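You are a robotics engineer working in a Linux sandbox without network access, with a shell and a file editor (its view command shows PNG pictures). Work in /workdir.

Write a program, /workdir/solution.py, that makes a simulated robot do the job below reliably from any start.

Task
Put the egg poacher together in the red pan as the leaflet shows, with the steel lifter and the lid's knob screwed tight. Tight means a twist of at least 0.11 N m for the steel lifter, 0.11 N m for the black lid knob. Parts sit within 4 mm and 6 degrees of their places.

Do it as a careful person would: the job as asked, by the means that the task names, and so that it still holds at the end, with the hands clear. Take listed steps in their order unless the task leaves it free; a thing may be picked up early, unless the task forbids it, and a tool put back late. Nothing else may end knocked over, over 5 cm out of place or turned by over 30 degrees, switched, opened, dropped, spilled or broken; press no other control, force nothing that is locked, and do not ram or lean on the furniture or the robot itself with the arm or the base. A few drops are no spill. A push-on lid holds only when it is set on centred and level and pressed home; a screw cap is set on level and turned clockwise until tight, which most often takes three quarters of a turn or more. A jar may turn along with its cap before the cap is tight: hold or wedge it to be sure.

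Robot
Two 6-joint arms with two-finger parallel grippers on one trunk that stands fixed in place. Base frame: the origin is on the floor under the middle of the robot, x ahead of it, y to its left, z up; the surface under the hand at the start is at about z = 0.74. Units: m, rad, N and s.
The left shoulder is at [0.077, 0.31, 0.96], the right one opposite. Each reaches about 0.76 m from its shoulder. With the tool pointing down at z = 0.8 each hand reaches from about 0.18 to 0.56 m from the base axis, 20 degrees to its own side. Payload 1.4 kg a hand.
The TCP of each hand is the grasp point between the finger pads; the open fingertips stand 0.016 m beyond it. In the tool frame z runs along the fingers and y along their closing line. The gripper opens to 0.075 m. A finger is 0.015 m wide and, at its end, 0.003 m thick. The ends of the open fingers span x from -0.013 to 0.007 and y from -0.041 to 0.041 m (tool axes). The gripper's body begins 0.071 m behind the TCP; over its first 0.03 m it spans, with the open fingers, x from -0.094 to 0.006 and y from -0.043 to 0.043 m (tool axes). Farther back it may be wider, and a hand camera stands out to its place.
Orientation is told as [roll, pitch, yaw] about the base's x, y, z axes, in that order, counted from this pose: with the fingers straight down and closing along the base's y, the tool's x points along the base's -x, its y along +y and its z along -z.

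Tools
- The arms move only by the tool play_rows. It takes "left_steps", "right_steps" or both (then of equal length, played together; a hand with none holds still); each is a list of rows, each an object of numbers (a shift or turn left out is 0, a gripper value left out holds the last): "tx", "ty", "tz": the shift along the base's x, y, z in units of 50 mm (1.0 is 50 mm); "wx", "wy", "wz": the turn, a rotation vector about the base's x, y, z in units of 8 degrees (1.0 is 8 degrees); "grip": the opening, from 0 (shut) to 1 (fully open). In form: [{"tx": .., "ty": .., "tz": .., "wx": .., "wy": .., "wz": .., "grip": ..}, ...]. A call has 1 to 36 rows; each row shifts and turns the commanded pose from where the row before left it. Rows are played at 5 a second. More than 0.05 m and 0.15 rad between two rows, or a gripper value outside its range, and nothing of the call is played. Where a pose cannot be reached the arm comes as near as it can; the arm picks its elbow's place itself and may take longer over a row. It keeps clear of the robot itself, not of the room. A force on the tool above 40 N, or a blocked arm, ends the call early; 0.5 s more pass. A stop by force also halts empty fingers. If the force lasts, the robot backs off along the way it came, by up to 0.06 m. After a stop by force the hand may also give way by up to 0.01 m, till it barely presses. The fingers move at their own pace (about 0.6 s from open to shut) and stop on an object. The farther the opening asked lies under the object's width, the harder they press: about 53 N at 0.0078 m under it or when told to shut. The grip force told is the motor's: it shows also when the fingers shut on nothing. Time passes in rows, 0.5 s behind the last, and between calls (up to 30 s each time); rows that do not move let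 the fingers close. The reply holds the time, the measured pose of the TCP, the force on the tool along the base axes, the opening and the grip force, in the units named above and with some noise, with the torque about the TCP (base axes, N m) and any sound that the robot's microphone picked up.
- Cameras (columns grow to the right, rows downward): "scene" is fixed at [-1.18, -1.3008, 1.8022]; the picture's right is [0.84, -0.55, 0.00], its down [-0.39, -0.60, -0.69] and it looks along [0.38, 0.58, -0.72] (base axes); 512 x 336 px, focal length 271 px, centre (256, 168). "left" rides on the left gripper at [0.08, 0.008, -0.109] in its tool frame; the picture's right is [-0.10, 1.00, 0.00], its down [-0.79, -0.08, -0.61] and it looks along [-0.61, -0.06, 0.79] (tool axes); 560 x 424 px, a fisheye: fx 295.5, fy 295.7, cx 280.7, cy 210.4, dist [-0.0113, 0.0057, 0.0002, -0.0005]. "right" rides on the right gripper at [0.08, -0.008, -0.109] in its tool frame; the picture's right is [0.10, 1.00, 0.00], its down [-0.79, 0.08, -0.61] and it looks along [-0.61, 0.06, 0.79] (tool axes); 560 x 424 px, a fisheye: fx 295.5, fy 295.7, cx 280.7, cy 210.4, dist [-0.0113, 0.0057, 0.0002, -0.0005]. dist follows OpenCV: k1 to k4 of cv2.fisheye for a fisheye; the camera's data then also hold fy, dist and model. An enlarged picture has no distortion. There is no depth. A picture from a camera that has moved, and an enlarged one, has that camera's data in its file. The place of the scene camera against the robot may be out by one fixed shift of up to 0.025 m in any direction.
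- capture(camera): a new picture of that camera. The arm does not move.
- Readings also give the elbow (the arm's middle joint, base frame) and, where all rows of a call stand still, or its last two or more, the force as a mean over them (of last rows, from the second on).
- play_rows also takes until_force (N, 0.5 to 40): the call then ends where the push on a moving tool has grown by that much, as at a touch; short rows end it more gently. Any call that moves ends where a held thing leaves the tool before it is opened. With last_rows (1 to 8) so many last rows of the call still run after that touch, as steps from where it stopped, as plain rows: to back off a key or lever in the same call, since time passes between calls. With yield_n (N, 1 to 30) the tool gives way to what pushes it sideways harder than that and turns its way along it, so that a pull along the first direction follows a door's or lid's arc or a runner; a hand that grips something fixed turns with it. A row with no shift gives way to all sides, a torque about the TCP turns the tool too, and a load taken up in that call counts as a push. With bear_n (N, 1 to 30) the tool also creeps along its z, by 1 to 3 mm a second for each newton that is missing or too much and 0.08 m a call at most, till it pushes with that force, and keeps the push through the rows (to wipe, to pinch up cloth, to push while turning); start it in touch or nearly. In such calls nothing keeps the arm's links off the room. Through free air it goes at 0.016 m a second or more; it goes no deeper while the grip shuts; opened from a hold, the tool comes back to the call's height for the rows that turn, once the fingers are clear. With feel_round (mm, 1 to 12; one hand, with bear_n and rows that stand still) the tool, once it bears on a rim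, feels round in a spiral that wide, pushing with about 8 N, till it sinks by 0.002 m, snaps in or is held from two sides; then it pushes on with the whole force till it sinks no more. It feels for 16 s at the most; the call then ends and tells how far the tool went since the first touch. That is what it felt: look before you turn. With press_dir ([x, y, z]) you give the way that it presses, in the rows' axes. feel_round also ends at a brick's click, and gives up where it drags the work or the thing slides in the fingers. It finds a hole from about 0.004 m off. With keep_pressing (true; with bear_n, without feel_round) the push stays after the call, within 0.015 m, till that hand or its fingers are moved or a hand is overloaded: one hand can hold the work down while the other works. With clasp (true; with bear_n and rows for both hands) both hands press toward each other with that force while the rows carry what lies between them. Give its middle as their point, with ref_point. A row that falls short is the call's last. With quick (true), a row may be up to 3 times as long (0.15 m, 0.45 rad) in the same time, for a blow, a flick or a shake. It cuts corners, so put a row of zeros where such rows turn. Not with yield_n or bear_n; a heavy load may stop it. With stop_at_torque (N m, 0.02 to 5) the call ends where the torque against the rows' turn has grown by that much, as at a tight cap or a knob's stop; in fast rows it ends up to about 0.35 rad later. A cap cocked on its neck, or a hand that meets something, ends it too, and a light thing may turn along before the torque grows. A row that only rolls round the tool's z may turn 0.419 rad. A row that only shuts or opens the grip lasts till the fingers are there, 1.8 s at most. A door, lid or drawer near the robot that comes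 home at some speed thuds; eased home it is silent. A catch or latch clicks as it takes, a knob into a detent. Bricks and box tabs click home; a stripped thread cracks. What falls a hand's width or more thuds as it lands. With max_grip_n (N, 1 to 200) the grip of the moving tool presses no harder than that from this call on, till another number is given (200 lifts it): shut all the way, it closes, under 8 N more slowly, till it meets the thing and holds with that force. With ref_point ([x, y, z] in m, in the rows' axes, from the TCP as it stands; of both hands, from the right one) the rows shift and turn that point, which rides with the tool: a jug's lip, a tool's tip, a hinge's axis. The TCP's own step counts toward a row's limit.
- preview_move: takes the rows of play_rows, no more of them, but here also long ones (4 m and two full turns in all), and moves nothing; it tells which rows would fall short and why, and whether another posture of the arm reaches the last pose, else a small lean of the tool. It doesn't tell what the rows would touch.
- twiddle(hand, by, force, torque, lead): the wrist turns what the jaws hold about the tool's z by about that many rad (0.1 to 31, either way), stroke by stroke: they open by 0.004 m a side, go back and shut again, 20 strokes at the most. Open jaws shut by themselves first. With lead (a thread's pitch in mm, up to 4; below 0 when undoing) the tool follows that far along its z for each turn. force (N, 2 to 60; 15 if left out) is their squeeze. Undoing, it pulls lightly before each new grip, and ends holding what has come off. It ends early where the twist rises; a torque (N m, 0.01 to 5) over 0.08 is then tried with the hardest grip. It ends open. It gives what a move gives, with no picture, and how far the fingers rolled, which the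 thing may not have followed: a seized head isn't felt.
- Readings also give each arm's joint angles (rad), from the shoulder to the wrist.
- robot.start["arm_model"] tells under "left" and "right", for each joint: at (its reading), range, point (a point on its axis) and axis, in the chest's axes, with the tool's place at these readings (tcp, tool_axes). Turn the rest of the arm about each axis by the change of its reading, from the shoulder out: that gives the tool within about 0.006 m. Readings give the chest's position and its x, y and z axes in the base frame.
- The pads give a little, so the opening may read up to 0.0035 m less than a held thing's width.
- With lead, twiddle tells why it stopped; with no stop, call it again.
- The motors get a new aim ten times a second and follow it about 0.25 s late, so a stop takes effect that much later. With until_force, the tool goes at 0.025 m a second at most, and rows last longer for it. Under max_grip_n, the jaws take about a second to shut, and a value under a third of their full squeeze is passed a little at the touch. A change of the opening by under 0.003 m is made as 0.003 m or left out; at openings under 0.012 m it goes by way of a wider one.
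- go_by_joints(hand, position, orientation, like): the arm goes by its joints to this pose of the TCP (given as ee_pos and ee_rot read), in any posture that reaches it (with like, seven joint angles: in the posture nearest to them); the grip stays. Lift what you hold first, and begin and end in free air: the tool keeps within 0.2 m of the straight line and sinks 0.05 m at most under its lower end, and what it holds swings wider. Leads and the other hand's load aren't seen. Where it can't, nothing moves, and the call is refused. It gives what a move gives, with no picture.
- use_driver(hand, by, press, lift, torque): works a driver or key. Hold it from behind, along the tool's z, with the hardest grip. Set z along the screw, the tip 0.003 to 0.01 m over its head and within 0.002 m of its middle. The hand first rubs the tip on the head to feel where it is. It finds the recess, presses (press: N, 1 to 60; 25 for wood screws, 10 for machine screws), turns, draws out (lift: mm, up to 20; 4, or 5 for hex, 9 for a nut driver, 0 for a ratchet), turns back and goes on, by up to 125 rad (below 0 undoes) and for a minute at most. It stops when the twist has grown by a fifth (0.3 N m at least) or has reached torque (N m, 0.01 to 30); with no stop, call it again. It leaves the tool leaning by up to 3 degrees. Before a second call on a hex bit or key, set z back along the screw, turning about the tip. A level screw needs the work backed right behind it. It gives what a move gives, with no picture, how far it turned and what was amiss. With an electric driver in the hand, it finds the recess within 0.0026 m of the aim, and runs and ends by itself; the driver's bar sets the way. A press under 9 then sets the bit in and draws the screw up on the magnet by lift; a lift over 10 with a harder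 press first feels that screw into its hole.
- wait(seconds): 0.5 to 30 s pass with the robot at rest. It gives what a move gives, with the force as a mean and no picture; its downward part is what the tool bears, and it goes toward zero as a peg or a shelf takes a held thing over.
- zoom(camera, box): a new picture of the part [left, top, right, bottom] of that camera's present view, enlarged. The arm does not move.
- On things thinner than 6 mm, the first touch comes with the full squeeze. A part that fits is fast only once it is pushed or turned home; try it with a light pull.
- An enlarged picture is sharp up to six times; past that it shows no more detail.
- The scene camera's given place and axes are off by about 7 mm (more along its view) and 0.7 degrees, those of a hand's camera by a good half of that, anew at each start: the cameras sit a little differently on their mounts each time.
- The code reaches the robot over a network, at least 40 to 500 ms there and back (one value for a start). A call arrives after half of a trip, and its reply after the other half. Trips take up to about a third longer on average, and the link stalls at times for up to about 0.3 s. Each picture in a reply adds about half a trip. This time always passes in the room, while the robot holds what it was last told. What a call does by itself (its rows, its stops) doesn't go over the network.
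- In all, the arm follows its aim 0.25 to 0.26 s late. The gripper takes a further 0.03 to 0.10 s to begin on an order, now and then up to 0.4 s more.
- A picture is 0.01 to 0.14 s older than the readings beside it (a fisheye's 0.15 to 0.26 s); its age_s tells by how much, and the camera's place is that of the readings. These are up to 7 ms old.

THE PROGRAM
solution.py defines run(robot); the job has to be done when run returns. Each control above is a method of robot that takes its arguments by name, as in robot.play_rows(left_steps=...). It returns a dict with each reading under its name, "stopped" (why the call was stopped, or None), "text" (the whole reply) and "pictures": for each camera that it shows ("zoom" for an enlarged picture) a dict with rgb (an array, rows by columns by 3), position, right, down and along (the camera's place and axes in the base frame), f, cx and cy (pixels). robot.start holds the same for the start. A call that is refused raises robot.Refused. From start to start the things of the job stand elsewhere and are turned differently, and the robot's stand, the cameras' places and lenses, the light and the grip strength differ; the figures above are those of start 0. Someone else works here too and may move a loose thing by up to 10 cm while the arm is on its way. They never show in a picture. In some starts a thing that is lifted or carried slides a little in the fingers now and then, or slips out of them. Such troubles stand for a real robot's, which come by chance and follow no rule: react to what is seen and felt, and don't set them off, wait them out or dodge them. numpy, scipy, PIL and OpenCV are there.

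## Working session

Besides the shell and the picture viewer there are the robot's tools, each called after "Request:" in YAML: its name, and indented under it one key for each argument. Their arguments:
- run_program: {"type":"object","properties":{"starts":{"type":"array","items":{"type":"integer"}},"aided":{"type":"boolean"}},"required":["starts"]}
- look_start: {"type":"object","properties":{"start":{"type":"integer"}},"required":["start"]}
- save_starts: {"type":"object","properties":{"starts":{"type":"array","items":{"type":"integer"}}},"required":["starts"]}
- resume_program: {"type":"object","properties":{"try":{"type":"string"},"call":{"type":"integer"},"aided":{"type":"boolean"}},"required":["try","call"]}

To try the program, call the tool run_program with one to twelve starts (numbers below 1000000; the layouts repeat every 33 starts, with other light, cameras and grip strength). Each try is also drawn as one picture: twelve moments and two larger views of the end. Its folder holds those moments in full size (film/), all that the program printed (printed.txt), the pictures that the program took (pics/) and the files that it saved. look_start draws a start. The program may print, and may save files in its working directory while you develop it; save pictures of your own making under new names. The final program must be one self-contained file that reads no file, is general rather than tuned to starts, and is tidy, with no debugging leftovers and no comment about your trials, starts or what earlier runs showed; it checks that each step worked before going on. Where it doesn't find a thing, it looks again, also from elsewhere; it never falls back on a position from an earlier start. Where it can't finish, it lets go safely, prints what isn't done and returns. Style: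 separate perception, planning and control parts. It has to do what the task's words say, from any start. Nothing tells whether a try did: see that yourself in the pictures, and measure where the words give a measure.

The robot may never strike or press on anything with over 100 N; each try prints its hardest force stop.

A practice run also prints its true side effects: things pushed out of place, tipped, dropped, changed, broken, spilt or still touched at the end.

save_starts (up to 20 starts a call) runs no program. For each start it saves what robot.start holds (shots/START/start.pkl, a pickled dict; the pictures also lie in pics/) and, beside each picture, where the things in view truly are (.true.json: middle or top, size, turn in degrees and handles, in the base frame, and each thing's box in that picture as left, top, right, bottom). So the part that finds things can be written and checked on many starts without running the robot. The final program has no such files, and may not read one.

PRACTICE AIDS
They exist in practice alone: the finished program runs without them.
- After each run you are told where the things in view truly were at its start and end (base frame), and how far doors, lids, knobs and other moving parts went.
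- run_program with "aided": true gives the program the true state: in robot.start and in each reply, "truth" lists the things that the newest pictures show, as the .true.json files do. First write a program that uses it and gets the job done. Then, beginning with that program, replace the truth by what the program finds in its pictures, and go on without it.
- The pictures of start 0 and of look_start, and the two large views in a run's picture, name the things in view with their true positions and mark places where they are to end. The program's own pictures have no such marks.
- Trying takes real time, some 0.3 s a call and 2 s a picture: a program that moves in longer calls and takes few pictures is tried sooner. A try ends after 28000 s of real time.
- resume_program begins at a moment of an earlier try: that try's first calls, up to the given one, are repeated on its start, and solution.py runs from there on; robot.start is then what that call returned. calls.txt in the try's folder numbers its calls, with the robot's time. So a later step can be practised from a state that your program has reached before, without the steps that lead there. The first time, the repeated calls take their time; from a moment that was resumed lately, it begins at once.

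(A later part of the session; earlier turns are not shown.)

View /workdir/runs/052_start181/film.png

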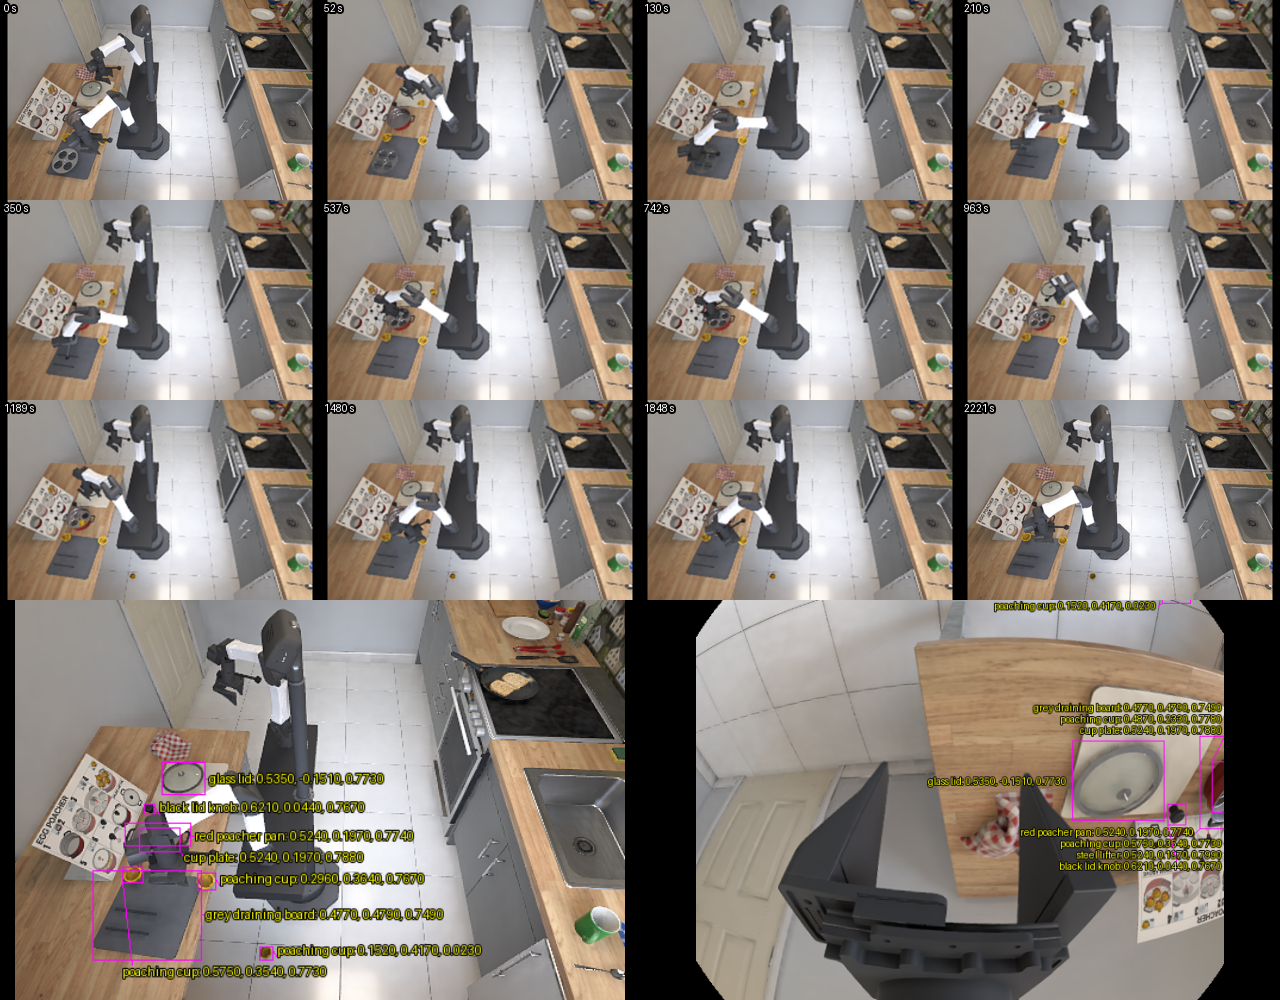

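View /workdir/runs/052_start182/film.png

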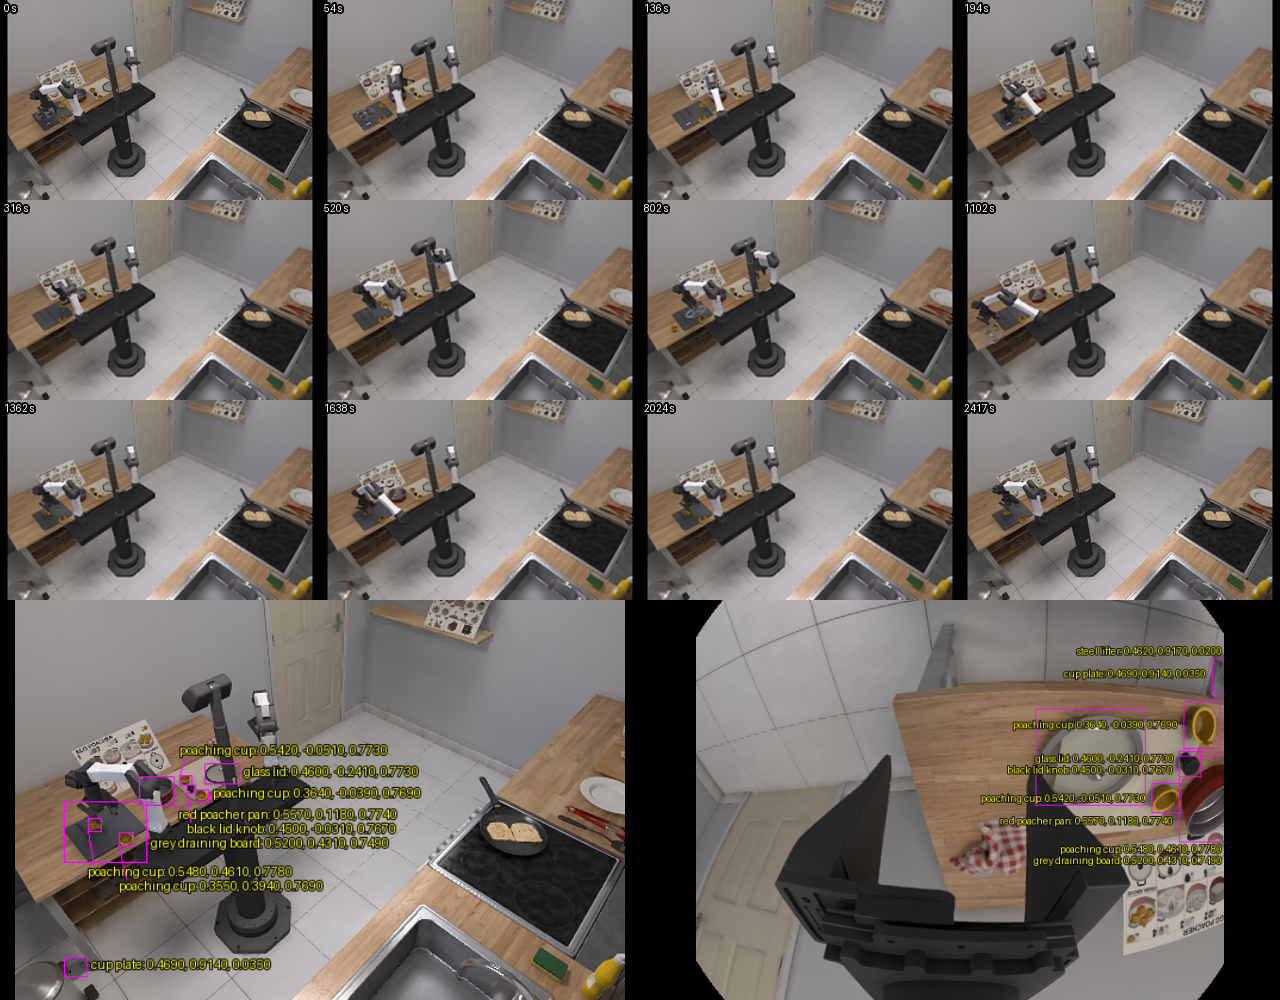

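```bash
cd /workdir; cat src/h_job.py
```

```text
# ======================================================================================
# The job
# ======================================================================================

# Poses of the left hand, mirrored for the right: the pads' place, and yaw and pitch in degrees.
PARKED = (0.28, 0.44, 0.99, 10, 10)
VIEWPOINTS = ((0.36, 0.5, 0.97, 20, 10), (0.555, 0.42, 0.91, 15, 30), (0.525, 0.1, 0.91, -25, 25),
              (0.36, 0.1, 0.97, -100, 10), (0.36, 0.1, 0.97, -30, 10), (0.36, 0.1, 0.97, 40, 10),
              (0.35, 0.2, 0.91, 70, 25), (0.35, 0.2, 0.91, 70, -20), (0.355, 0.2, 0.89, 0, 30),
              (0.25, 0.28, 0.99, 0, -5))
DESCENT = np.array([HOVER, 14 * MM, 1 * MM])  # the heights at which the hand rests on its way to a grasp
PRESS = 10  # N, keeps the plate or the lid from turning along with its screw
TWIST = 0.18  # N m, well above the 0.11 N m that count as tight
MISHAPS_ALLOWED = 10  # in a row
ATTEMPTS_ALLOWED = 60  # at all steps together


def mirrored(side, x, y, z, yaw, pitch):
    sign = 1 if side == "left" else -1
    return tool_pose((x, sign * y, z), sign * yaw * DEG, pitch * DEG)


@dataclass
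class Load:
    hand: Hand
    grip: Grip
    thing: Thing
    held: np.ndarray  # the thing's pose in the tool frame

    @property
    def pose(self):
        return self.hand.pose @ self.held


class Job:
    def __init__(self, robot):
        self.hands = {side: Hand(robot, side) for side in SIDES}
        self.world, self.load = World(), None
        self.active = self.hands["left"]  # the hand that is out over the table, and has to make room for the other
        self.misfits = collections.Counter()  # how often each part has been seen to sit badly
        self.lifted = set()  # what has been put aside to look under it
        self.random, self.mishaps, self.slid = np.random.default_rng(0), 0, np.zeros(3)
        self.calibrated, self.squared, self.cups_checked, self.tight = False, False, False, set()

    @property
    def models(self):
        return {side: hand.model for side, hand in self.hands.items()}

    def carried(self, hand):
        return [self.load.thing] if self.load and self.load.hand is hand else []

    # ---- Moving and looking ----------------------------------------------------------

    def travel(self, hand, pose, opening=None):
        """Takes a hand to a pose over everything, and a load no higher than need be; the other hand makes room."""
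        if self.active not in (None, hand):
            self.park()
        self.active, carried = hand, self.carried(hand)
        widest = hand.opening if carried else FULL_OPENING
        points = [finger_points(hand.opening), finger_points(widest), body_points(widest)]
        points += [transform(self.load.held, thing.shape.sparse) for thing in carried]
        heights = np.maximum(self.world.heights(*carried), TABLE_Z + 0.05 * (not carried))
        path = route(hand.model, heights, hand.q, pose, np.vstack(points))
        hand.follow(path, pace=0.025 if carried else 0.04, opening=opening, rest=2)
        for thing in carried:
            thing.pose = self.load.pose

    def park(self):
        if self.active:
            self.travel(self.active, mirrored(self.active.side, *PARKED))
            self.active = None

    def survey(self):
        """Pictures of the table from all round by the hands that are free; after a mishap, from elsewhere."""
        views = []
        for side, hand in reversed(self.hands.items()):
            if not self.carried(hand):
                for viewpoint in VIEWPOINTS:
                    change = self.random.uniform((0, -0.03, 0, -20, 0), (0.02, 0.03, 0.02, 20, 5))
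                    self.travel(hand, mirrored(side, *viewpoint + change * (self.mishaps > 0)), FULL_OPENING)
                    views.append(hand.capture())
                balance(views[-len(VIEWPOINTS):])
        self.park()
        return views

    def get_bearings(self):
        """Calibrates both arms and finds everything on the table."""
        views = self.survey()
        models, misfit = calibrate(views, self.models)
        if misfit > 2 * MM:
            raise Mishap("the pictures don't agree well enough to calibrate the cameras")
        for side, hand in self.hands.items():
            hand.model = models[side]
        self.world = World()
        self.world.map_all(views)
        if self.mishaps < 2 and any(t.pose is None or t.candidates for t in (self.world.leaflet, *self.world.boards)):
            raise Mishap("the leaflet or a board isn't clearly seen")
        self.calibrated = True
        self.inspect_candidates()

    def look_round(self):
        """Finds anew where the loose things lie."""
        self.world.update(self.survey(), *[self.load.thing] if self.load else [])
        self.inspect_candidates()

    def look_at(self, thing, sides=SIDES):
        """Takes a free hand to where its camera shows a thing well, and returns that hand."""
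        lenses = {side: self.hands[side].lens for side in sides if not self.carried(self.hands[side])}
        side, tool = plan_view(self.world, thing, self.models, lenses, self.random)
        self.travel(self.hands[side], tool, FULL_OPENING)
        return self.hands[side]

    def inspect_candidates(self):
        """Takes a closer look at the things that a survey left in doubt."""
        for thing in self.world.loose():
            while thing.candidates:
                self.world.move(thing, thing.candidates.pop(0))
                if self.world.refind(thing, self.zoom_on(self.look_at(thing), thing, 25 * MM)) > SEEN_WELL + 0.03:
                    thing.candidates = []
                else:
                    self.world.lose(thing, thing.former)

    @staticmethod
    def zoom_on(hand, thing, margin):
        return hand.zoom_on(thing.centre, thing.shape.radius + margin)

    def measure(self, hand, thing, spread=AT_REST, view=None, least=SEEN_WELL):
        """The thing's pose in an enlarged picture."""
        pose, score = self.world.measure(thing, view or self.zoom_on(hand, thing, 10 * MM), spread)
        thing.suspect = score < least
        if thing.suspect:
            raise Mishap(f"the {thing.shape.name} isn't where it was expected")
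        return pose

    def check_surroundings(self, hand, *but):
        """Makes sure that nothing near the hand has been moved."""
        for thing in self.world.doubted(hand.capture(), *but):
            self.world.move(thing, self.measure(hand, thing, least=GLIMPSED if thing.shape in SCREWS else SEEN_WELL))

    # ---- Picking up and setting down -------------------------------------------------

    def planner(self, thing, goals):
        """A planner that, the more has gone wrong, is the more inclined to try other ways."""
        return Planner(self.world, thing, goals, self.models, self.random, np.clip(2.0 * self.mishaps - 2, 0, 8))

    def pick_up(self, planner):
        """Looks at a part from above the planned grasp, plans anew for how it is seen to lie, and takes it."""
        hand, thing = None, planner.thing
        for look in range(4):
            cost, side, grip, grasp = planner.grasp()
            if not np.isfinite(cost):
                raise Mishap(f"there is no way to take the {thing.shape.name}")
            hand, looked = self.hands[side], hand
            if hand is looked or look == 3:
                break
            above = raised(thing.pose @ grasp, 0.1)
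            if thing.shape.large or hand.would_show(above, thing.centre, thing.shape.radius + 5 * MM):
                self.travel(hand, above, FULL_OPENING)
            else:
                self.look_at(thing, [side])
            self.check_surroundings(hand, thing)
            if self.world.refind(thing, self.zoom_on(hand, thing, 20 * MM)) < SEEN_WELL:
                raise Mishap(f"the {thing.shape.name} isn't where it was seen")
        self.take_hold(hand, thing, grip, grasp)
        held = inverse(hand.pose) @ thing.pose
        self.load = Load(hand, grip, thing, shift(-thing.shape.centre(held) * Y) @ held)  # the fingers centre it
        hand.bear(thing.shape.weight)
        tool = thing.pose @ grasp
        for step in way_out(planner, side, grip, tool):
            tool = shift(step) @ tool
            hand.glide(tool, pace=0.004, rest=2)
        hand.glide(backed_off(tool, 20 * MM if thing.shape in SCREWS else HOVER), rest=2)
        self.measure_load()

    def take_hold(self, hand, thing, grip, grasp):
        """Shuts the fingers on a part, after a last look from just above it."""
        self.travel(hand, backed_off(thing.pose @ grasp, HOVER), grip.opening)
        self.world.move(thing, self.measure(hand, thing))
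        hand.approach([backed_off(thing.pose @ grasp, distance) for distance in DESCENT])
        hand.squeeze(grip.force)
        if not grip.holds(hand.opening):
            raise Mishap(f"the fingers missed the {thing.shape.name}")

    def measure_load(self):
        """Finds how the part sits between the fingers."""
        hand, thing = self.load.hand, self.load.thing
        if not self.load.grip.holds(hand.opening):
            raise Mishap(f"the {thing.shape.name} has slipped")
        thing.pose = self.load.pose
        held = inverse(hand.pose) @ self.measure(hand, thing, HELD)
        if self.load.grip is GRIPS[CUP][0]:  # the tab lies midway between the fingers, which also tells the turn
            held = held @ spin(Z, -0.4 * place_of(held @ shift(TAB))[1] / (TAB[0] * held[1, 1]))
        self.load.held = held
        thing.pose = self.load.pose

    def aim(self, place, tool):
        """The tool pose near a planned one that brings the part, as it is held now, to a place."""
        hand, thing = self.load.hand, self.load.thing
        self.measure_load()
        if place.base:
            self.world.move(place.base, self.measure(hand, place.base))
        return spun_like(thing.shape, place.release, tool @ self.load.held) @ inverse(self.load.held)

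    def carry_over(self, planner, aside):
        """Carries the load close over the best place for it; returns that and the tool pose there.

        If the load slides in the fingers so far that the plan no longer serves, the plan is made anew.
        """
        hand, thing = self.load.hand, self.load.thing
        for _ in range(4):
            place, planned = planner.placing(hand.side, self.load.grip, self.load.held, aside)
            self.travel(hand, raised(planned, place.hover + 10 * MM))
            self.check_surroundings(hand, thing)
            tool = self.aim(place, planned)
            change = difference(tool, planned)
            if length(change[:3]) < 15 * MM and length(change[3:]) < 7 * DEG and hand.reaches(tool):
                if place.base:
                    hand.approach([raised(tool, place.hover)], within=0.35 * MM)
                    tool = self.aim(place, tool)
                if hand.reaches(tool):
                    return place, tool
        raise Mishap(f"the {thing.shape.name} keeps sliding in the fingers")

    def set_down(self, planner, aside=False):
        """Sets the load down at the best place and returns that; what doesn't go in there is put aside."""
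        hand, thing = self.load.hand, self.load.thing
        for offset in np.array([(0, 0), (0, 0), (1, 0), (-1, 0), (0, 1), (0, -1)]) * 1.3 * MM:
            place, tool = self.carry_over(planner, aside)
            target = shift(spin(Z, heading(tool[:3, 0]))[:3, :2] @ offset) @ tool
            if hand.approach(raised(target, np.linspace(place.hover, 2 * MM, 3)), within=0.35 * MM):
                if place.fall or abs(hand.touch_down(target)) < (2.5 if place.base else 8) * MM:
                    self.release(spun_like(thing.shape, place.pose, self.load.pose))
                    return place
            hand.bear(thing.shape.weight)
            hand.withdraw(raised(tool, place.hover + 10 * MM))
            if not place.base:
                raise Mishap(f"something is in the way of the {thing.shape.name}")
            self.aim(place, tool)  # the base may have moved, and the load may have swung
        return self.set_down(planner, aside=True)

    def release(self, pose):
        """Opens the hand and takes it up from the part, which is left at a pose."""
        load, self.load = self.load, None
        load.thing.pose = pose
        load.hand.open_to(load.grip.opening)
        load.hand.glide(backed_off(load.hand.pose, HOVER), rest=2)

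    def let_go(self):
        """Sets the load down by touch alone: on free ground if there is some in reach, or else right below."""
        hand, thing = self.load.hand, self.load.thing
        with contextlib.suppress(Mishap):
            _, tool = self.planner(thing, []).placing(hand.side, self.load.grip, self.load.held)
            self.travel(hand, raised(tool, HOVER))
        gap = Relief(self.world.heights(thing)).clearance(self.load.pose[None], thing.shape.sparse, 0)[0]
        with contextlib.suppress(Mishap):
            hand.touch_down(raised(hand.pose, -gap))
        self.release(self.load.pose)

    def misfit(self, hand, thing, place):
        """The step from a place on a base to where the part is seen."""
        view = self.zoom_on(hand, place.base, 0)
        self.world.move(place.base, self.measure(hand, place.base, view=view))
        thing.pose = self.measure(hand, thing, view=view if thing.shape.large else None)
        return difference(thing.pose, spun_like(thing.shape, place.pose, thing.pose))

    def close_enough(self, thing, miss, slack=0.0):
        """Whether a step from a part's place is small; the bounds near the task's own as attempts fail."""
        slack = min(slack + 0.25 * self.misfits[thing], 1.0)
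        reach, angle = (4.5 if thing.shape is LID else 3.2 + 0.6 * slack) * MM, (3.8 + 1.6 * slack) * DEG
        close = length(miss[:3]) < reach and length(miss[3:]) < angle
        self.misfits[thing] += not close
        return close

    def sits(self, hand, thing, place):
        """Whether a part is seen to sit in its place; if so, it is noted as put in."""
        miss = self.misfit(hand, thing, place)
        sunk = np.clip(miss[2], -place.thread, 0)
        miss[2] -= sunk
        if not self.close_enough(thing, miss):
            return False
        self.world.mount(thing, raised(place.pose, sunk))
        return True

    def put_aside(self, thing, away_from):
        places = [p for p in stopovers(self.world, thing, self.random) if apart(p.pose, away_from.pose) > 0.15]
        planner = self.planner(thing, places[:60])
        self.pick_up(planner)
        self.set_down(planner)

    def make_room(self, planner):
        """Clears the pan, puts a neighbour aside or slides the pan away, if a part needs that; True if it did."""
        world, thing = self.world, planner.thing
        others = [other for other in world.loose(thing, world.pan) if other.pose is not None]
        for other in filter(world.on_pan, others):
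            self.put_aside(other, world.pan)
            return True
        covered = overhung(thing, world.pan.pose)
        cost = np.inf if covered else planner.grasp()[0]
        if cost < (np.inf if self.mishaps < 2 else GRAZE):
            return False
        worthwhile = cost - GRAZE / 2
        for other in [] if covered else others:
            if planner.grasp(world.heights(thing, other))[0] < worthwhile:
                self.put_aside(other, thing)
                return True
        handles = [part for part in (world.lid, world.lifter, world.plate) if part in world.assembly]
        return bool(handles) and self.slide_pan(planner, handles[0], worthwhile)

    def slide_pan(self, planner, handle, worthwhile):
        """Slides the pan a little, by a part that is in it, away from a loose part; False if that is no use."""
        world = self.world
        cost, side, grasp, step = plan_slide(planner, handle, self.slid)
        if cost >= worthwhile:
            return False
        hand, grip = self.hands[side], GRIPS[handle.shape][0]
        self.take_hold(hand, handle, grip, grasp)
        start = hand.pose
        self.slid += step
        hand.drag(shift(step) @ start)
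        world.move(handle, shift(place_of(hand.pose) - place_of(start)) @ handle.pose)
        hand.open_to(grip.opening)
        hand.glide(backed_off(hand.pose, HOVER), rest=2)
        world.move(handle, self.measure(hand, handle))
        world.assembly.pop(world.lid, None)  # it has to be seen to sit well again
        self.look_round()
        return True

    def put_in(self, planner):
        """Brings a part to one of its goals, if need be by stopovers, and checks that it sits there."""
        thing = planner.thing
        nearest = min(planner.goals, key=lambda place: apart(place.pose, thing.pose))
        if self.load and self.load.thing is not thing:
            self.let_go()
        if not self.load:
            there = apart(nearest.pose, thing.pose) < 8 * MM and self.sits(self.look_at(thing), thing, nearest)
            if there or self.make_room(planner):
                return
        for _ in range(7):
            if not self.load:
                self.pick_up(planner)
            hand, place = self.load.hand, self.set_down(planner)
            if place in planner.goals and self.sits(hand, thing, place):
                return
        raise Mishap(f"the {thing.shape.name} doesn't come to sit in its place")

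    # ---- Screwing --------------------------------------------------------------------

    def hover_over(self, screw, base):
        """Takes the hand that can best turn a screw over it; returns the hand and its stroke round the screw."""
        side, stroke = plan_strokes(self.world, screw, self.models)
        hand, above = self.hands[side], raised(stroke[len(stroke) // 2], HOVER)
        self.travel(hand, shift(place_of(screw.pose)) @ above, GRIPS[screw.shape][0].opening)
        self.world.move(base, self.measure(hand, base))
        self.follow_screw(hand, screw)
        return hand, stroke

    def follow_screw(self, hand, screw):
        """Notes how far a screw has sunk, and how it has shifted with all that it stands on."""
        pose = self.measure(hand, screw)
        self.world.mount(screw, raised(screw.pose, pose[2, 3] - screw.pose[2, 3]))
        self.world.move(screw, pose)

    @staticmethod
    def grip_head(hand, screw, path):
        """Turns the open fingers round a screw's head along a path of grasps, and shuts them on it."""
        tools = shift(place_of(screw.pose)) @ path
        if hand.pose[2, 3] > tools[0, 2, 3] + HOVER / 2:
            hand.approach(raised(tools[0], DESCENT))
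        if len(tools) > 1:
            hand.follow(np.r_[[hand.q], hand.model.joints(tools)])
            hand.settle(tools[-1], within=0.8 * MM)
        hand.squeeze(200)
        if not GRIPS[screw.shape][0].holds(hand.opening):
            raise Mishap(f"the fingers missed the {screw.shape.name}")

    def tighten(self, screw):
        """Turns a screw in, stroke by stroke, till a fresh grip can't turn it any farther."""
        seat, = seats(self.world, screw)
        hand, stroke = self.hover_over(screw, seat.base)
        reached, pan = len(stroke) // 2, self.world.pan.centre
        for count in range(1, int(9 * 2 * np.pi / STROKE_STEP / len(stroke)) + 2):
            self.grip_head(hand, screw, stroke[reached::-1])
            start = hand.pose
            hand.bear(-PRESS)
            free = hand.follow(hand.model.joints(shift(place_of(screw.pose)) @ stroke), rest=2, stop_at_torque=TWIST)
            turned = np.pi / 2 - wrap(yaw_of(hand.pose) - yaw_of(start) + np.pi / 2)
            hand.bear(0.0)
            hand.open_to(GRIPS[screw.shape][0].opening)
            reached = int(np.clip(round(turned / STROKE_STEP), 0, len(stroke) - 1))
            if not free and turned < 20 * DEG:
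                break
            if count % 3 == 0:
                self.follow_screw(hand, screw)
        else:
            raise Mishap(f"the {screw.shape.name} doesn't come tight")
        hand.glide(raised(hand.pose, HOVER), rest=2)
        if self.misfit(hand, screw, seat)[2] + seat.thread > 2 * MM:
            raise Mishap(f"the {screw.shape.name} sticks before it is home")
        self.world.mount(screw, raised(seat.pose, -seat.thread))
        self.slid += self.world.pan.centre - pan
        self.tight.add(screw)

    def square_plate(self):
        """Turns the plate back by its tight lifter, as far as it has turned in the pan.

        Returns the hand that has last looked at the pan, and the pan's pose as that saw it.
        """
        world = self.world
        for attempt in range(5):
            hand = self.look_at(world.pan)
            view = self.zoom_on(hand, world.pan, 5 * MM)
            pan = self.measure(hand, world.pan, view=view)
            world.move(world.pan, pan)
            world.move(world.plate, self.measure(hand, world.plate, view=view))
            skew = wrap(yaw_of(world.plate.pose) - yaw_of(pan), PLATE.period)
            if abs(skew) < (1.2 + 0.3 * (attempt + self.mishaps)) * DEG:
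                self.squared = True
                return hand, pan
            hand, stroke = self.hover_over(world.lifter, world.plate)
            half, axis = len(stroke) // 2, shift(place_of(world.lifter.pose))
            self.grip_head(hand, world.lifter, stroke[half:half + 1])
            turn = spin(Z, np.clip(-skew, -half * STROKE_STEP, half * STROKE_STEP))
            hand.approach([axis @ turn @ inverse(axis) @ hand.pose], within=1 * MM)
            hand.open_to(GRIPS[LIFTER][0].opening)
            hand.glide(raised(hand.pose, HOVER))
            world.move(world.plate, world.plate.pose @ turn)
        raise Mishap("the cup plate doesn't turn into its place")

    # ---- The steps -------------------------------------------------------------------

    def require(self, *things):
        for thing in things:
            if thing.pose is None:
                raise Mishap(f"the {thing.shape.name} isn't to be seen")

    def fit_part(self, thing):
        self.require(thing)
        self.put_in(self.planner(thing, seats(self.world, thing)))

    def fit_cup(self):
        """Puts in a cup that lies in the way on the pan, or else the one that is easiest to bring to a free hole."""
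        world = self.world
        cups = [cup for cup in world.cups if cup not in world.assembly]
        cups = [self.load.thing] if self.load and self.load.thing in cups else cups
        self.require(*cups)
        in_the_way = list(filter(world.on_pan, cups))
        goals = seats(world, cups[0]) if in_the_way else awkward_first(world, cups[0], self.models)
        self.put_in(min((self.planner(cup, goals) for cup in in_the_way or cups), key=lambda p: p.grasp()[0]))

    def check_cups(self):
        """Looks over the plate and all cups before the lid covers them; a cup that is off has to go in again."""
        world = self.world
        hand, pan = self.square_plate()
        seen = {}
        for cup in world.cups:
            del world.assembly[cup]
            place = min(seats(world, cup), key=lambda seat: apart(seat.pose, cup.pose))
            seen[cup] = self.measure(hand, cup)
            if not self.close_enough(cup, difference(seen[cup], place.pose), slack=0.5):
                cup.pose = seen[cup]
                return
            world.mount(cup, place.pose)
        world.move(world.pan, pan)
        for cup, pose in seen.items():
            world.mount(cup, pose)
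        self.cups_checked = True

    def to_do(self):
        """The steps that are still to be taken, in the leaflet's order: each one's name and method."""
        world, fitted, call = self.world, self.world.assembly, functools.partial
        steps = [(self.calibrated, "find the parts", self.get_bearings),
                 (world.plate in fitted, "put the cup plate into the pan", call(self.fit_part, world.plate)),
                 (world.lifter in fitted, "set the steel lifter on its stud", call(self.fit_part, world.lifter)),
                 (world.lifter in self.tight, "screw the steel lifter tight", call(self.tighten, world.lifter)),
                 (self.squared, "square the cup plate in the pan", self.square_plate),
                 *[(cup in fitted, "put a cup in", self.fit_cup) for cup in world.cups],
                 (self.cups_checked, "check the cups", self.check_cups),
                 (world.lid in fitted, "put the lid on", call(self.fit_part, world.lid)),
                 (world.knob in fitted, "set the knob on its stud", call(self.fit_part, world.knob)),
                 (world.knob in self.tight, "screw the knob tight", call(self.tighten, world.knob))]
        return [(name, method) for done, name, method in steps if not done]

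    def get_clear(self, keep_load):
        """Takes the hands away from whatever they were at; a part that has left the fingers counts as lost."""
        hand = self.load.hand if self.load else self.active
        if hand:
            hand.step([], rest=2)
            if self.load and not self.load.grip.holds(hand.opening):
                self.world.lose(self.load.thing, self.load.pose)
                self.load = None
            if not self.load:
                hand.bear(0.0)
                hand.open_to(hand.opening + 14 * MM * (hand.reading("grip_force") > 3))
            if hand is self.active:
                hand.glide(backed_off(hand.pose, 0.05))
        if self.load and not keep_load:
            self.let_go()
        self.park()

    def recover(self):
        """After a mishap: gets the hands clear and looks over the table anew."""
        world = self.world
        self.get_clear(keep_load=self.mishaps < 2)
        if self.calibrated:
            for screw in (world.lifter, world.knob):
                if screw in world.assembly and screw.pose is not None:
                    if screw.pose[2, 3] > seats(world, screw)[0].pose[2, 3] - 1.5 * MM:
                        del world.assembly[screw]  # its thread hasn't taken, so it may have come off
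            self.look_round()

    def uncover_lifter(self):
        """Takes away what the lifter lies under, or may: it drops through the plate's holes and rolls under rims."""
        world, lifter = self.world, self.world.lifter
        lost = lifter.pose is None and lifter.former is not None
        if lost:
            in_pan = self.mishaps > 1 and apart(lifter.former, world.pan.pose) < 0.16
        else:
            in_pan = lifter.pose is not None and world.on_pan(lifter) and lifter.centre[2] < TABLE_Z + LEDGE - 10 * MM
        covers = [cup for cup in world.cups if lost and self.mishaps > 2 and cup.pose is not None
                  and cup not in self.lifted and apart(cup.pose, lifter.former) < 0.3]
        if in_pan:
            self.require(world.plate)
        if in_pan and world.on_pan(world.plate):
            self.look_under(world.plate, world.pan)
        elif covers:
            cup = min(covers, key=lambda cover: apart(cover.pose, lifter.former))
            self.look_under(cup, cup)
        if in_pan or covers:
            self.require(lifter)

    def look_under(self, cover, spot):
        """Puts a thing aside and looks for the lifter, most closely where another thing, or that one, has stood."""
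        centre = spot.centre
        self.world.assembly.pop(cover, None)
        self.lifted.add(cover)
        self.put_aside(cover, spot)
        self.world.lose(self.world.lifter, shift(centre))
        self.look_round()

    def take_step(self):
        """Takes the next step; unless it has been looked for several times in vain, nothing may be missing."""
        if self.mishaps:
            self.recover()
        if self.calibrated:
            self.require(self.world.pan)
            self.uncover_lifter()
            if self.mishaps < 3:
                self.require(*self.world.loose())
        self.to_do()[0][1]()

    def work(self):
        for _ in range(ATTEMPTS_ALLOWED):
            if not self.to_do() or self.mishaps > MISHAPS_ALLOWED:
                return
            try:
                self.take_step()
                self.mishaps = 0
            except (Mishap, ValueError, cv2.error) as mishap:  # the latter two come of a useless picture
                print(f"Mishap: {mishap}.")
                self.mishaps += 1


def run(robot):
    job = Job(robot)
    try:
        job.work()
    finally:
        with contextlib.suppress(Mishap):
            job.get_clear(keep_load=False)
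        left = [name for name, _ in job.to_do()]
        print(f"Not done: {'; '.join(left)}." if left else "The egg poacher is put together.")
```

```bash
cd /workdir; cat src/f_plan.py
```

```text
# ======================================================================================
# Planning
# ======================================================================================

def finger_points(opening):
    """Points on the lower part of both fingers, in the tool frame."""
    points = []
    for z in np.r_[16:-9:-4, -9:-41:-7.7]:
        near, far, thick = (np.interp(-z, -FINGER[:, 0], FINGER[:, k]) for k in (1, 2, 3))
        across = np.linspace(near, far, 5 if z > -10 else 8)
        points.append(lattice(across, np.outer((1, -1), opening / 2 / MM + np.array([0, thick])).ravel(), (z,)))
    return np.vstack(points) * MM


def body_points(opening):
    """Points on the rest of the hand: the fingers' heels, the body, the camera and the wrist."""
    wide = max(45, opening / 2 / MM + 25)
    blocks = (((-46, -wide, -54), (8, wide, -42)), ((-94, -wide, -100), (9, wide, -54)),
              ((-94, -68, -170), (9, 68, -100)), ((10, -20, -135), (90, 20, -102)),
              ((90, -20, -135), (102, 20, -116)), ((-90, -45, -215), (2, 45, -170)))
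    return np.vstack([Block(low, high, 20).surface(22 * MM) for low, high in blocks])


class Relief:
    """How high things stand over each cell of the map."""

    def __init__(self, heights):
        self.heights, self._widened = heights.astype(np.float32), {}

    def clearance(self, poses, points, margin):
        """For each pose, how far its points stay above everything that lies within a margin of them."""
        if margin not in self._widened:
            size = 1 + 2 * round(margin / MAP_STEP)
            disc = cv2.getStructuringElement(cv2.MORPH_ELLIPSE, (size + 2, size + 2))[1:-1, 1:-1]
            self._widened[margin] = cv2.dilate(self.heights, disc.copy())
        gaps, points = [np.zeros(0)], np.float32(np.c_[points, np.ones(len(points))].T)
        cells = (poses[:, :2] - MAP[0, 0, :2, None] * np.eye(4)[3]) / MAP_STEP
        to_map = np.float32([cells[:, 0], cells[:, 1], poses[:, 2]])
        for k in range(0, len(poses), 500):
            rows, columns, z = (part @ points for part in to_map[:, k:k + 500])
            below = cv2.remap(self._widened[margin], columns, rows, cv2.INTER_NEAREST, borderMode=cv2.BORDER_REPLICATE)
            gaps.append((z - below).min(-1))
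        return np.concatenate(gaps)


def strain(q):
    """A cost for joint angles that are awkward for the arm."""
    return 25 * (np.clip(q[:, 2], 1.2, 2.4) - q[:, 2]) ** 2 + q[:, 4] ** 2 + 0.3 * q[:, 5] ** 2


def route(model, heights, start, goal, points):
    """Joint angles that take the tool from the angles start to the pose goal, as low as is safe for its points.

    The way rises over what stands below it in ramps of 45 degrees.
    """
    relief, end = Relief(heights), model.nearest_joints(goal, 0.75)
    line = model.tool(np.linspace(start, end, 40))
    altitudes = np.minimum(line[:, 2, 3], line[[0, -1], 2, 3].max())
    ramps = np.maximum(apart(line[:, None], line) - 15 * MM, 0)
    for _ in range(30):
        across = model.nearest_joints(raised(line, altitudes - line[:, 2, 3]), 0.75)
        lacking = 16 * MM - relief.clearance(model.tool(across), points, 20 * MM)
        if lacking.max() < 1 * MM:
            return np.r_[np.linspace(start, across[0], 8), across, np.linspace(across[-1], end, 8)]
        needed = np.minimum(altitudes + np.minimum(lacking, 0.02), 1.12) * (lacking > 0)
        altitudes = np.maximum(altitudes, (needed - ramps).max(1))
    raise Mishap("there is no free way for the hand")


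def plan_view(world, thing, models, lenses, random):
    """The side and the tool pose from which a hand's camera has a good view of the whole of a thing."""
    points, relief, options = transform(thing.pose, 1.1 * thing.shape.sparse[::5]), Relief(world.heights()), []
    others, hand = world.heights(thing), np.r_[finger_points(FULL_OPENING), body_points(FULL_OPENING)]
    yaw, pitch, distance, row = lattice(np.arange(-120, 121, 15) * DEG, np.arange(-20, 51, 10) * DEG,
                                        (0.2, 0.25, 0.3, 0.35), (-0.4, -0.25, -0.1)).T
    for side, lens in lenses.items():
        model, turns = models[side], tool_pose(0 * Z, yaw, pitch)
        cameras = turns @ model.mount
        sight = np.einsum("nij,nj->ni", cameras[:, :3, :3], unit(Z + np.outer(row, Y)))
        tools = shift(thing.centre - sight * distance[:, None] - place_of(cameras)) @ turns
        q, shown = model.joints(tools), lens.sees(transform(lens.tool @ inverse(tools), points)).mean(1)
        cost = 15 * np.sqrt(1 - shown) + 8 * distance + 6 * (np.arccos(-sight[:, 2]) - 20 * DEG) ** 2 + strain(q) \
            + 0.4 * random.random(len(q))
        if not thing.shape.large:
            rays = points[::4, None] - sight[:, None, None] * np.array([[0.02], [0.035], [0.05], [0.08]])
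            cost += 5 * (rays[..., 2] < others[map_cells(rays)]).any(-1).mean(-1)
        cost[(leeway(q) < 0.1) | (q[:, 2] < 0.8) | (tools[:, 0, 3] < 0.22)
             | (relief.clearance(tools, hand, 20 * MM) < 30 * MM)] = np.inf
        options.append((cost.min(), side, tools[cost.argmin()]))
    cost, side, tool = min(options, key=lambda option: option[0])
    if not np.isfinite(cost):
        raise Mishap(f"no camera gets near the {thing.shape.name}")
    return side, tool


# ---- Grasps --------------------------------------------------------------------------

def tips_at(r, z):
    """The pads' place, for each pitch, that keeps the fingertips at a height."""
    return lambda pitch: np.outer(z + 5 * np.cos(pitch) + 7.4 * abs(np.sin(pitch)), Z) + r * X


def pads_at(z):
    return lambda pitch: np.outer(np.full(len(pitch), z), Z)


def pads_past(z):
    """The pads' place, for each pitch, that takes a head at z deep between the fingers, upright or lying."""
    def pads(pitch):
        depth = np.interp(abs(pitch), np.array([40, 45, 60, 90, 120]) * DEG, (9, 0, 0, 3, 0))
        return z * Z + depth * (np.sin(pitch) * X - np.cos(pitch) * Z)
    return pads


class Grip:
    """A way to hold a part, given in mm and degrees, with its tool poses in the part's frame.

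    The poses have a row for each pitch and a column for each turn about the part's axis.
    A roll of 90 closes the fingers along that axis. The play is how far off centre the open
    fingers can come down on the part as it lies on its side.
    """

    def __init__(self, pads, width, opening, force, pitches, turns=range(0, 360, 15), roll=0, play=5.5, cost=0.0):
        self.width, self.opening, self.play = width * MM, opening * MM, play * MM
        self.force, self.cost = force, cost
        pitches, turns = np.array(pitches)[:, None] * DEG, np.array(turns) * DEG
        leant = spin(X, roll * DEG) @ tool_pose(0 * Z, 0, pitches)
        self.poses = shift(pads(pitches)[:, None] * MM) @ spin(Z, turns) @ leant
        self.fingers, self.body = finger_points(self.opening), body_points(self.opening)

    def holds(self, opening):
        return abs(opening - self.width) < 2.5 * MM + 0.12 * self.width


ANY_PITCH, FROM_ABOVE, FROM_BELOW = range(-180, 180, 5), range(-30, 51, 5), np.r_[-180:-115:5, 120:180:5]
GRIPS = {
    PLATE: [Grip(tips_at(0, 4.1), 4.5, 22, 200, FROM_ABOVE)],
    LID: [Grip(tips_at(0, 31), 4.5, 22, 200, FROM_ABOVE)],
    LIFTER: [Grip(pads_past(25), 22.5, 38, 200, ANY_PITCH, play=8.5),
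             Grip(pads_at(8), 16.5, 31, 200, FROM_BELOW, cost=2),
             Grip(pads_at(17), 32.5, 47, 200, [0], range(0, 360, 5), roll=90, cost=2)],
    KNOB: [Grip(pads_past(27), 38, 55, 200, ANY_PITCH, play=8.5),
           Grip(pads_at(8), 22, 35, 200, FROM_BELOW, cost=1),
           Grip(pads_at(17), 32.5, 53, 30, [0], range(0, 360, 5), roll=90, cost=4)],
    CUP: [Grip(tips_at(25.5, 32.5), 15, 27, 20, FROM_ABOVE, turns=(0, 180)),
          Grip(pads_at(28), 63, 75, 10, range(-180, 180, 5), range(0, 360, 10), cost=8),
          Grip(pads_at(12), 49, 75, 10, FROM_BELOW, cost=8)],
}
HOVER = 35 * MM
STROKE_STEP = 5 * DEG


def backed_off(tools, distance):
    """The tool poses moved upward without a shift along the fingers' closing line."""
    closing = tools[..., :3, 1]
    return shift(distance * unit(Z - closing * closing[..., 2:])) @ tools


def upright_frame(shape, pose):
    """The pose, for a round part turned about its axis so that its y lies level."""
    axis = axis_of(pose)
    return pose if shape.period else shift(place_of(pose)) @ spin(Z, heading(axis)) @ spin(Y, tilt(pose))


class Rater:
    """Rates tool poses by how easily an arm reaches them and by how much room the hand has there."""

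    def __init__(self, heights, models):
        beside_trunk = (abs(MAP[..., 1]) < 0.4) * np.select([MAP[..., 0] < 0.12, MAP[..., 0] < 0.15], [1.1, 0.86])
        self.relief, self.models = Relief(np.maximum(heights, beside_trunk)), models

    def rate(self, side, grip, tools, graze=np.inf):
        """The cost of each of an array of tool poses; infinite where it can't be used.

        graze is the cost of fingers that come so close to something that they may touch it.
        """
        costs = np.full(tools.shape[:-2], np.inf)
        index = np.argwhere((tools[..., 2, 2] < -np.cos(56 * DEG)) & (abs(tools[..., 2, 1]) < np.sin(32 * DEG)))
        q = self.models[side].joints(tools[tuple(index.T)])
        reached = (leeway(q) > 0.1) & (q[:, 2] > 0.68)
        index, q = index[reached], q[reached]
        poses = tools[tuple(index.T)]
        cost = strain(q) + grip.cost + 4 * (1 + poses[:, 2, 2]) + 8 * poses[:, 2, 1] ** 2
        hover = backed_off(poses, HOVER)
        q = self.models[side].joints(hover)
        cost[(leeway(q) < 0.07) | (q[:, 2] < 0.55)] = np.inf
        for at, points, margin, gap, penalty in (
                (poses, grip.fingers, 2, 1, graze), (poses, grip.fingers, 0, -1, np.inf),
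                (poses, grip.body, 12, 3, graze), (poses, grip.body, 6, 1, np.inf), (hover, grip.fingers, 4, 1, np.inf),
                (poses, grip.fingers, 4, 1, 3), (poses, grip.fingers, 8, 1, 1), (poses, grip.body, 20, 10, 1.5)):
            left = np.flatnonzero(np.isfinite(cost))
            cost[left[self.relief.clearance(at[left], points, margin * MM) < gap * MM]] += penalty
        costs[tuple(index.T)] = cost
        return costs


# ---- From where a part lies to where it belongs --------------------------------------

@dataclass(eq=False)
class Place:
    """Where a part can be set down: on a base, relative to that, or else on the table."""
    local: np.ndarray
    hover: float = 15 * MM  # how far above it the part is still free of everything
    base: Thing = None
    cost: float = 0.0
    fall: float = 0.0  # how far above it the part is let go
    thread: float = 0.0  # how far down the part is screwed from there

    @property
    def pose(self):
        return self.local if self.base is None else levelled(self.base.pose) @ self.local

    @property
    def release(self):
        return raised(self.pose, self.fall)


HOP = 8  # the cost of picking a part up once more
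GRAZE = 100  # the cost of a grasp at which the hand may touch something else
SLIDE_ALLOWED = 37 * MM  # how far the pan may get from where it stood
LENIENCE = np.r_[[0 * Z], circle(around(4)) + Z] * 1.2 * MM  # a part in the hand may go where it all but fits


def stopovers(world, thing, random):
    """Random places on free, flat ground, at which a part can be left to take it again otherwise."""
    shape, ground = thing.shape, world.ground()
    flat = (cv2.morphologyEx(ground, cv2.MORPH_GRADIENT, np.ones((3, 3))) < 3 * MM) & erode(world.table, 21)
    free = (world.heights(thing) - ground < 3 * MM) & (length((MAP - world.pan.centre)[..., :2]) > 0.09)
    flat, free, inside = (ndimage.distance_transform_edt(mask, MAP_STEP) for mask in (flat, free, world.table))
    near = np.minimum(*(length((MAP - base)[..., :2]) for base in ARM_BASE.values())) < 0.55
    cells = np.argwhere((flat > 0.7 * shape.radius + 15 * MM) & (free > shape.radius + 15 * MM) & near)
    places = []
    for i, j in random.permutation(cells)[:{PLATE: 60, LID: 120}.get(shape, 300)]:
        lean = 0 if random.random() < 0.55 or len(shape.tilts) == 1 else shape.tilts[1]
        roll = random.uniform(-lean, lean) if shape is CUP else 0.0
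        turn = spin(Z, random.uniform(0, 2 * np.pi)) @ spin(Y, lean) @ spin(Z, roll)
        pose = shape.resting(MAP[i, j] + ground[i, j] * Z, turn)
        risk = 3 * (lean > 0) + 3 * abs(roll) + 3 * np.exp((shape.radius - free[i, j]) / 0.033) \
            + 10 * np.exp(-inside[i, j] / 0.1)
        places.append(Place(pose, cost=8 * (apart(pose, thing.pose) + apart(pose, world.pan.pose)) + risk))
    return places


class Planner:
    """Chooses the grasps and stopovers that bring a part to one of its goals at the least cost."""

    def __init__(self, world, thing, goals, models, random, whim=0.0):
        self.world, self.thing, self.shape, self.goals = world, thing, thing.shape, goals
        self.random, self.whim = random.integers(1 << 30), whim
        self.rater = Rater(world.heights(thing), models)
        self.places = goals + stopovers(world, thing, random)
        self.releases = np.array([place.release for place in self.places])
        self.ways = list(itertools.product(SIDES, GRIPS[thing.shape]))
        at = {way: self._pooled(self._place_costs(*way, way[1].poses)) for way in self.ways}
        self.rest = np.array([place.cost if place in goals else np.inf for place in self.places])
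        for _ in range(5):
            self.onward = {way: (at[way] + self.rest[:, None, None]).min(0) for way in self.ways}
            from_there = np.min([(at[way] + self.onward[way]).min((1, 2)) for way in self.ways], 0)
            self.rest[len(goals):] = (HOP + from_there + [place.cost for place in self.places])[len(goals):]

    def _pooled(self, costs):
        """For a round part, the turn about its axis is free each time."""
        return costs if self.shape.period else costs.min(-1, keepdims=True)

    def _place_costs(self, side, grip, grasps):
        """The cost of each grasp at each place; a screw is set on its stud with the hand about upright."""
        batches = np.array_split(self.releases[:, None, None], 1 + len(self.places) * grasps.size // 2_000_000)
        costs = np.concatenate([self.rater.rate(side, grip, releases @ grasps) for releases in batches])
        pitch = np.arctan2(-grasps[..., 2, 0], -grasps[..., 2, 2])
        threaded = [place.thread > 0 for place in self.places]
        costs[threaded] += np.where(abs(pitch - 13 * DEG) < 26 * DEG, 8 * (pitch - 20 * DEG) ** 2, np.inf)
        return costs

    def _compromises(self):
        """How a grasp may be changed to get at a part that has fallen over.

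        Each row has a skew in degrees, a shift along the part in mm, one across it as a share of the
        grip's play, and by how many mm the fingers stop short.
        """
        lean = np.sin(tilt(self.thing.pose))
        if self.shape in SCREWS and lean > 0.9:
            return lattice((0, 10, -10, 20, -20), (0, 4.5, -4.5), (0, 1, -1), [0])
        return lattice([0], [0], [0], (0, 3, 6, 9) if self.shape is CUP and lean > 0.3 else [0])

    def grasp(self, heights=None):
        """The best way to pick the part up: its cost, the side, the grip and the tool pose in the part's frame.

        With heights, it is for surroundings that are changed so.
        """
        pose, rater = self.thing.pose, self.rater if heights is None else Rater(heights, self.rater.models)
        frame, options, random = upright_frame(self.shape, pose), [], np.random.default_rng(self.random)
        sunk = np.clip(-Relief(self.world.ground()).clearance(frame[None], self.shape.sparse, 0)[0], 0, 3 * MM)
        for (side, grip), (skew, along, across, short) in itertools.product(self.ways, self._compromises()):
            pads = shift(place_of(frame @ grip.poses @ shift(PAD)))
            tools = pads @ spin(Z, skew * DEG) @ inverse(pads) @ frame @ grip.poses
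            tools = tools @ shift(across * grip.play * Y - short * MM * Z)
            tools = shift(along * MM * np.cross(Z, tools[..., :3, 1]) + sunk * Z) @ tools
            costs = rater.rate(side, grip, tools, GRAZE) + self.onward[side, grip]
            costs += (skew / 5) ** 2 + 3 * abs(along) + 40 * abs(across) + 5 * short
            costs += self.whim * (random.random() + random.random(costs.shape[1]))
            best = np.unravel_index(costs.argmin(), costs.shape)
            options.append((costs[best], side, grip, inverse(pose) @ raised(tools[best], -sunk)))
        return min(options, key=lambda option: option[0])

    def placing(self, side, grip, held, aside=False):
        """The best place for the part as it sits in the hand, or the best stopover, and the tool pose there."""
        grasps = spin(Z, around(1 if self.shape.period else 36)[None]) @ inverse(held)
        if not self.shape.period:
            grasps = spin(Z, -heading(inverse(held)[:3, 1]) + np.pi / 2) @ grasps
        costs = self._place_costs(side, grip, shift(LENIENCE)[:, None] @ grasps).min(1)
        costs += np.minimum(self.rest, 1000)[:, None]
        costs[:len(self.goals) * aside] = np.inf
        if not np.isfinite(costs.min(initial=np.inf)):
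            raise Mishap(f"there is no place for the {self.shape.name} as it is held")
        place, turn = np.unravel_index(costs.argmin(), costs.shape)
        return self.places[place], self.releases[place] @ grasps[0, turn]


def plan_strokes(world, screw, models):
    """The side and the tool poses, in the screw's frame, of the best clockwise stroke on its head."""
    grip, rater, options = GRIPS[screw.shape][0], Rater(world.heights(screw), models), []
    pitches, turns = np.arange(0, 41, 5) * DEG, np.arange(0, 2 * np.pi - 1e-6, STROKE_STEP)
    grasps = tool_pose(place_of(grip.poses[0, 0] @ shift(PAD)), turns, pitches[:, None])
    for side in SIDES:
        costs = rater.rate(side, grip, shift(place_of(screw.pose)) @ grasps)
        for count in range(7, 30, 2):
            worst = ndimage.maximum_filter1d(costs, count, mode="wrap") + 120 / count
            pitch, turn = np.unravel_index(worst.argmin(), worst.shape)
            clockwise = (turn + count // 2 - np.arange(count)) % len(turns)
            options.append((worst[pitch, turn], side, grasps[pitch, clockwise]))
    cost, side, stroke = min(options, key=lambda option: option[0])
    if not np.isfinite(cost):
        raise Mishap(f"no hand can turn the {screw.shape.name}")
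    return side, stroke


def overhung(thing, pan):
    """Whether a part lies so close under the rim or a handle of a pan that it can't be lifted straight up."""
    points = transform(pan, PAN.cloud[length(PAN.cloud[:, :2]) > 90 * MM])
    relief = Relief(piled(np.zeros(MAP.shape[:2]), points))
    return not thing.shape.large and relief.clearance(thing.pose[None], thing.shape.sparse, 4 * MM)[0] < -20 * MM


def way_out(planner, side, grip, tool):
    """The steps that take a part that is held at a tool pose from under the pan's rim or handle, if it lies there."""
    world, thing = planner.world, planner.thing
    if overhung(thing, world.pan.pose) and not world.on_pan(thing):
        others = Relief(world.heights(thing, *world.assembly))
        ways = circle(heading(thing.centre - world.pan.centre) + np.array([0, 30, -30, 60, -60]) * DEG)
        for step in np.concatenate(np.multiply.outer(np.arange(10, 81, 10) * MM, ways)):
            slides = shift(np.linspace(0, step, 5) + 2 * MM * Z)
            if others.clearance(slides @ thing.pose, thing.shape.sparse, 0).min() > -2 * MM \
                    and np.isfinite(planner.rater.rate(side, grip, slides @ tool, GRAZE)).all() \
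                    and not overhung(thing, shift(-step) @ world.pan.pose):
                return [2 * MM * Z, step]
    return []


def plan_slide(planner, handle, slid):
    """How to slide the pan by a handle so that a part beside it can be taken: the cost, side, grasp and shift.

    Together with the shift by which it has been slid so far, the pan stays near its place.
    It may push small parts along, but nothing else.
    """
    world, models, grip = planner.world, planner.rater.models, GRIPS[handle.shape][0]
    here, there = Rater(world.heights(handle), models), Rater(world.heights(planner.thing, *world.assembly), models)
    firm = Relief(world.heights(*world.assembly, *world.cups, world.lifter, world.knob))
    tools, options = handle.pose @ grip.poses, [(np.inf, None, None, None)]
    for way in circle(heading(world.pan.centre - planner.thing.centre) + np.arange(-90, 91, 15) * DEG):
        step = way * (30 if length(slid + 30 * MM * way) < SLIDE_ALLOWED else 20) * MM
        pan = shift(step) @ world.pan.pose
        gaps = [relief.clearance(pan[None], PAN.sparse, 4 * MM)[0] for relief in (firm, there.relief)]
        if length(slid + step) < SLIDE_ALLOWED and gaps[0] > -4 * MM and not overhung(planner.thing, pan):
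            after = planner.grasp(piled(there.relief.heights, transform(pan, PAN.cloud)))[0] + 30 * (gaps[1] < -4 * MM)
            for side in SIDES:
                costs = here.rate(side, grip, tools) + there.rate(side, grip, shift(step) @ tools) + after
                options.append((costs.min(), side, grip.poses.reshape(-1, 4, 4)[costs.argmin()], step))
    return min(options, key=lambda option: option[0])


def seats(world, thing):
    """The places where a part belongs. The screwed parts stop short of them, where their threads begin."""
    if thing is world.plate:
        skew = yaw_of(world.pan.pose) - yaw_of(thing.pose)
        return [Place(shift(LEDGE * Z) @ spin(Z, a), 36 * MM, world.pan, abs(wrap(skew + a))) for a in around(4)]
    if thing is world.lifter:
        return [Place(shift((PLATE_TOP + 7 * MM) * Z), 13 * MM, world.plate, thread=7 * MM)]
    if thing is world.lid:
        return [Place(shift((RIM - LID_LIP) * Z), 18 * MM, world.pan)]
    if thing is world.knob:
        return [Place(shift((LID_TOP + 3 * MM) * Z), 17 * MM, world.lid, thread=3 * MM)]
    places = [Place(seat, 35 * MM - fall, world.plate, cost, fall)
              for seat in CUP_SEATS for cost, fall in ((0, 0), (4, 9 * MM))]
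    taken = [cup.pose for cup in world.cups if cup in world.assembly and cup is not thing]
    return [place for place in places if all(apart(place.pose, pose) > 0.02 for pose in taken)]


def awkward_first(world, cup, models):
    """The holes that a cup held by its tab can hardly reach, if there are any: they need their neighbours empty."""
    places, rater, grip = seats(world, cup), Rater(world.heights(cup), models), GRIPS[CUP][0]
    easy = [p for p in places if min(rater.rate(side, grip, p.release @ grip.poses).min() for side in SIDES) < 9]
    return [p for p in places if all(apart(p.pose, other.pose) > 0.02 for other in easy)] or places
```

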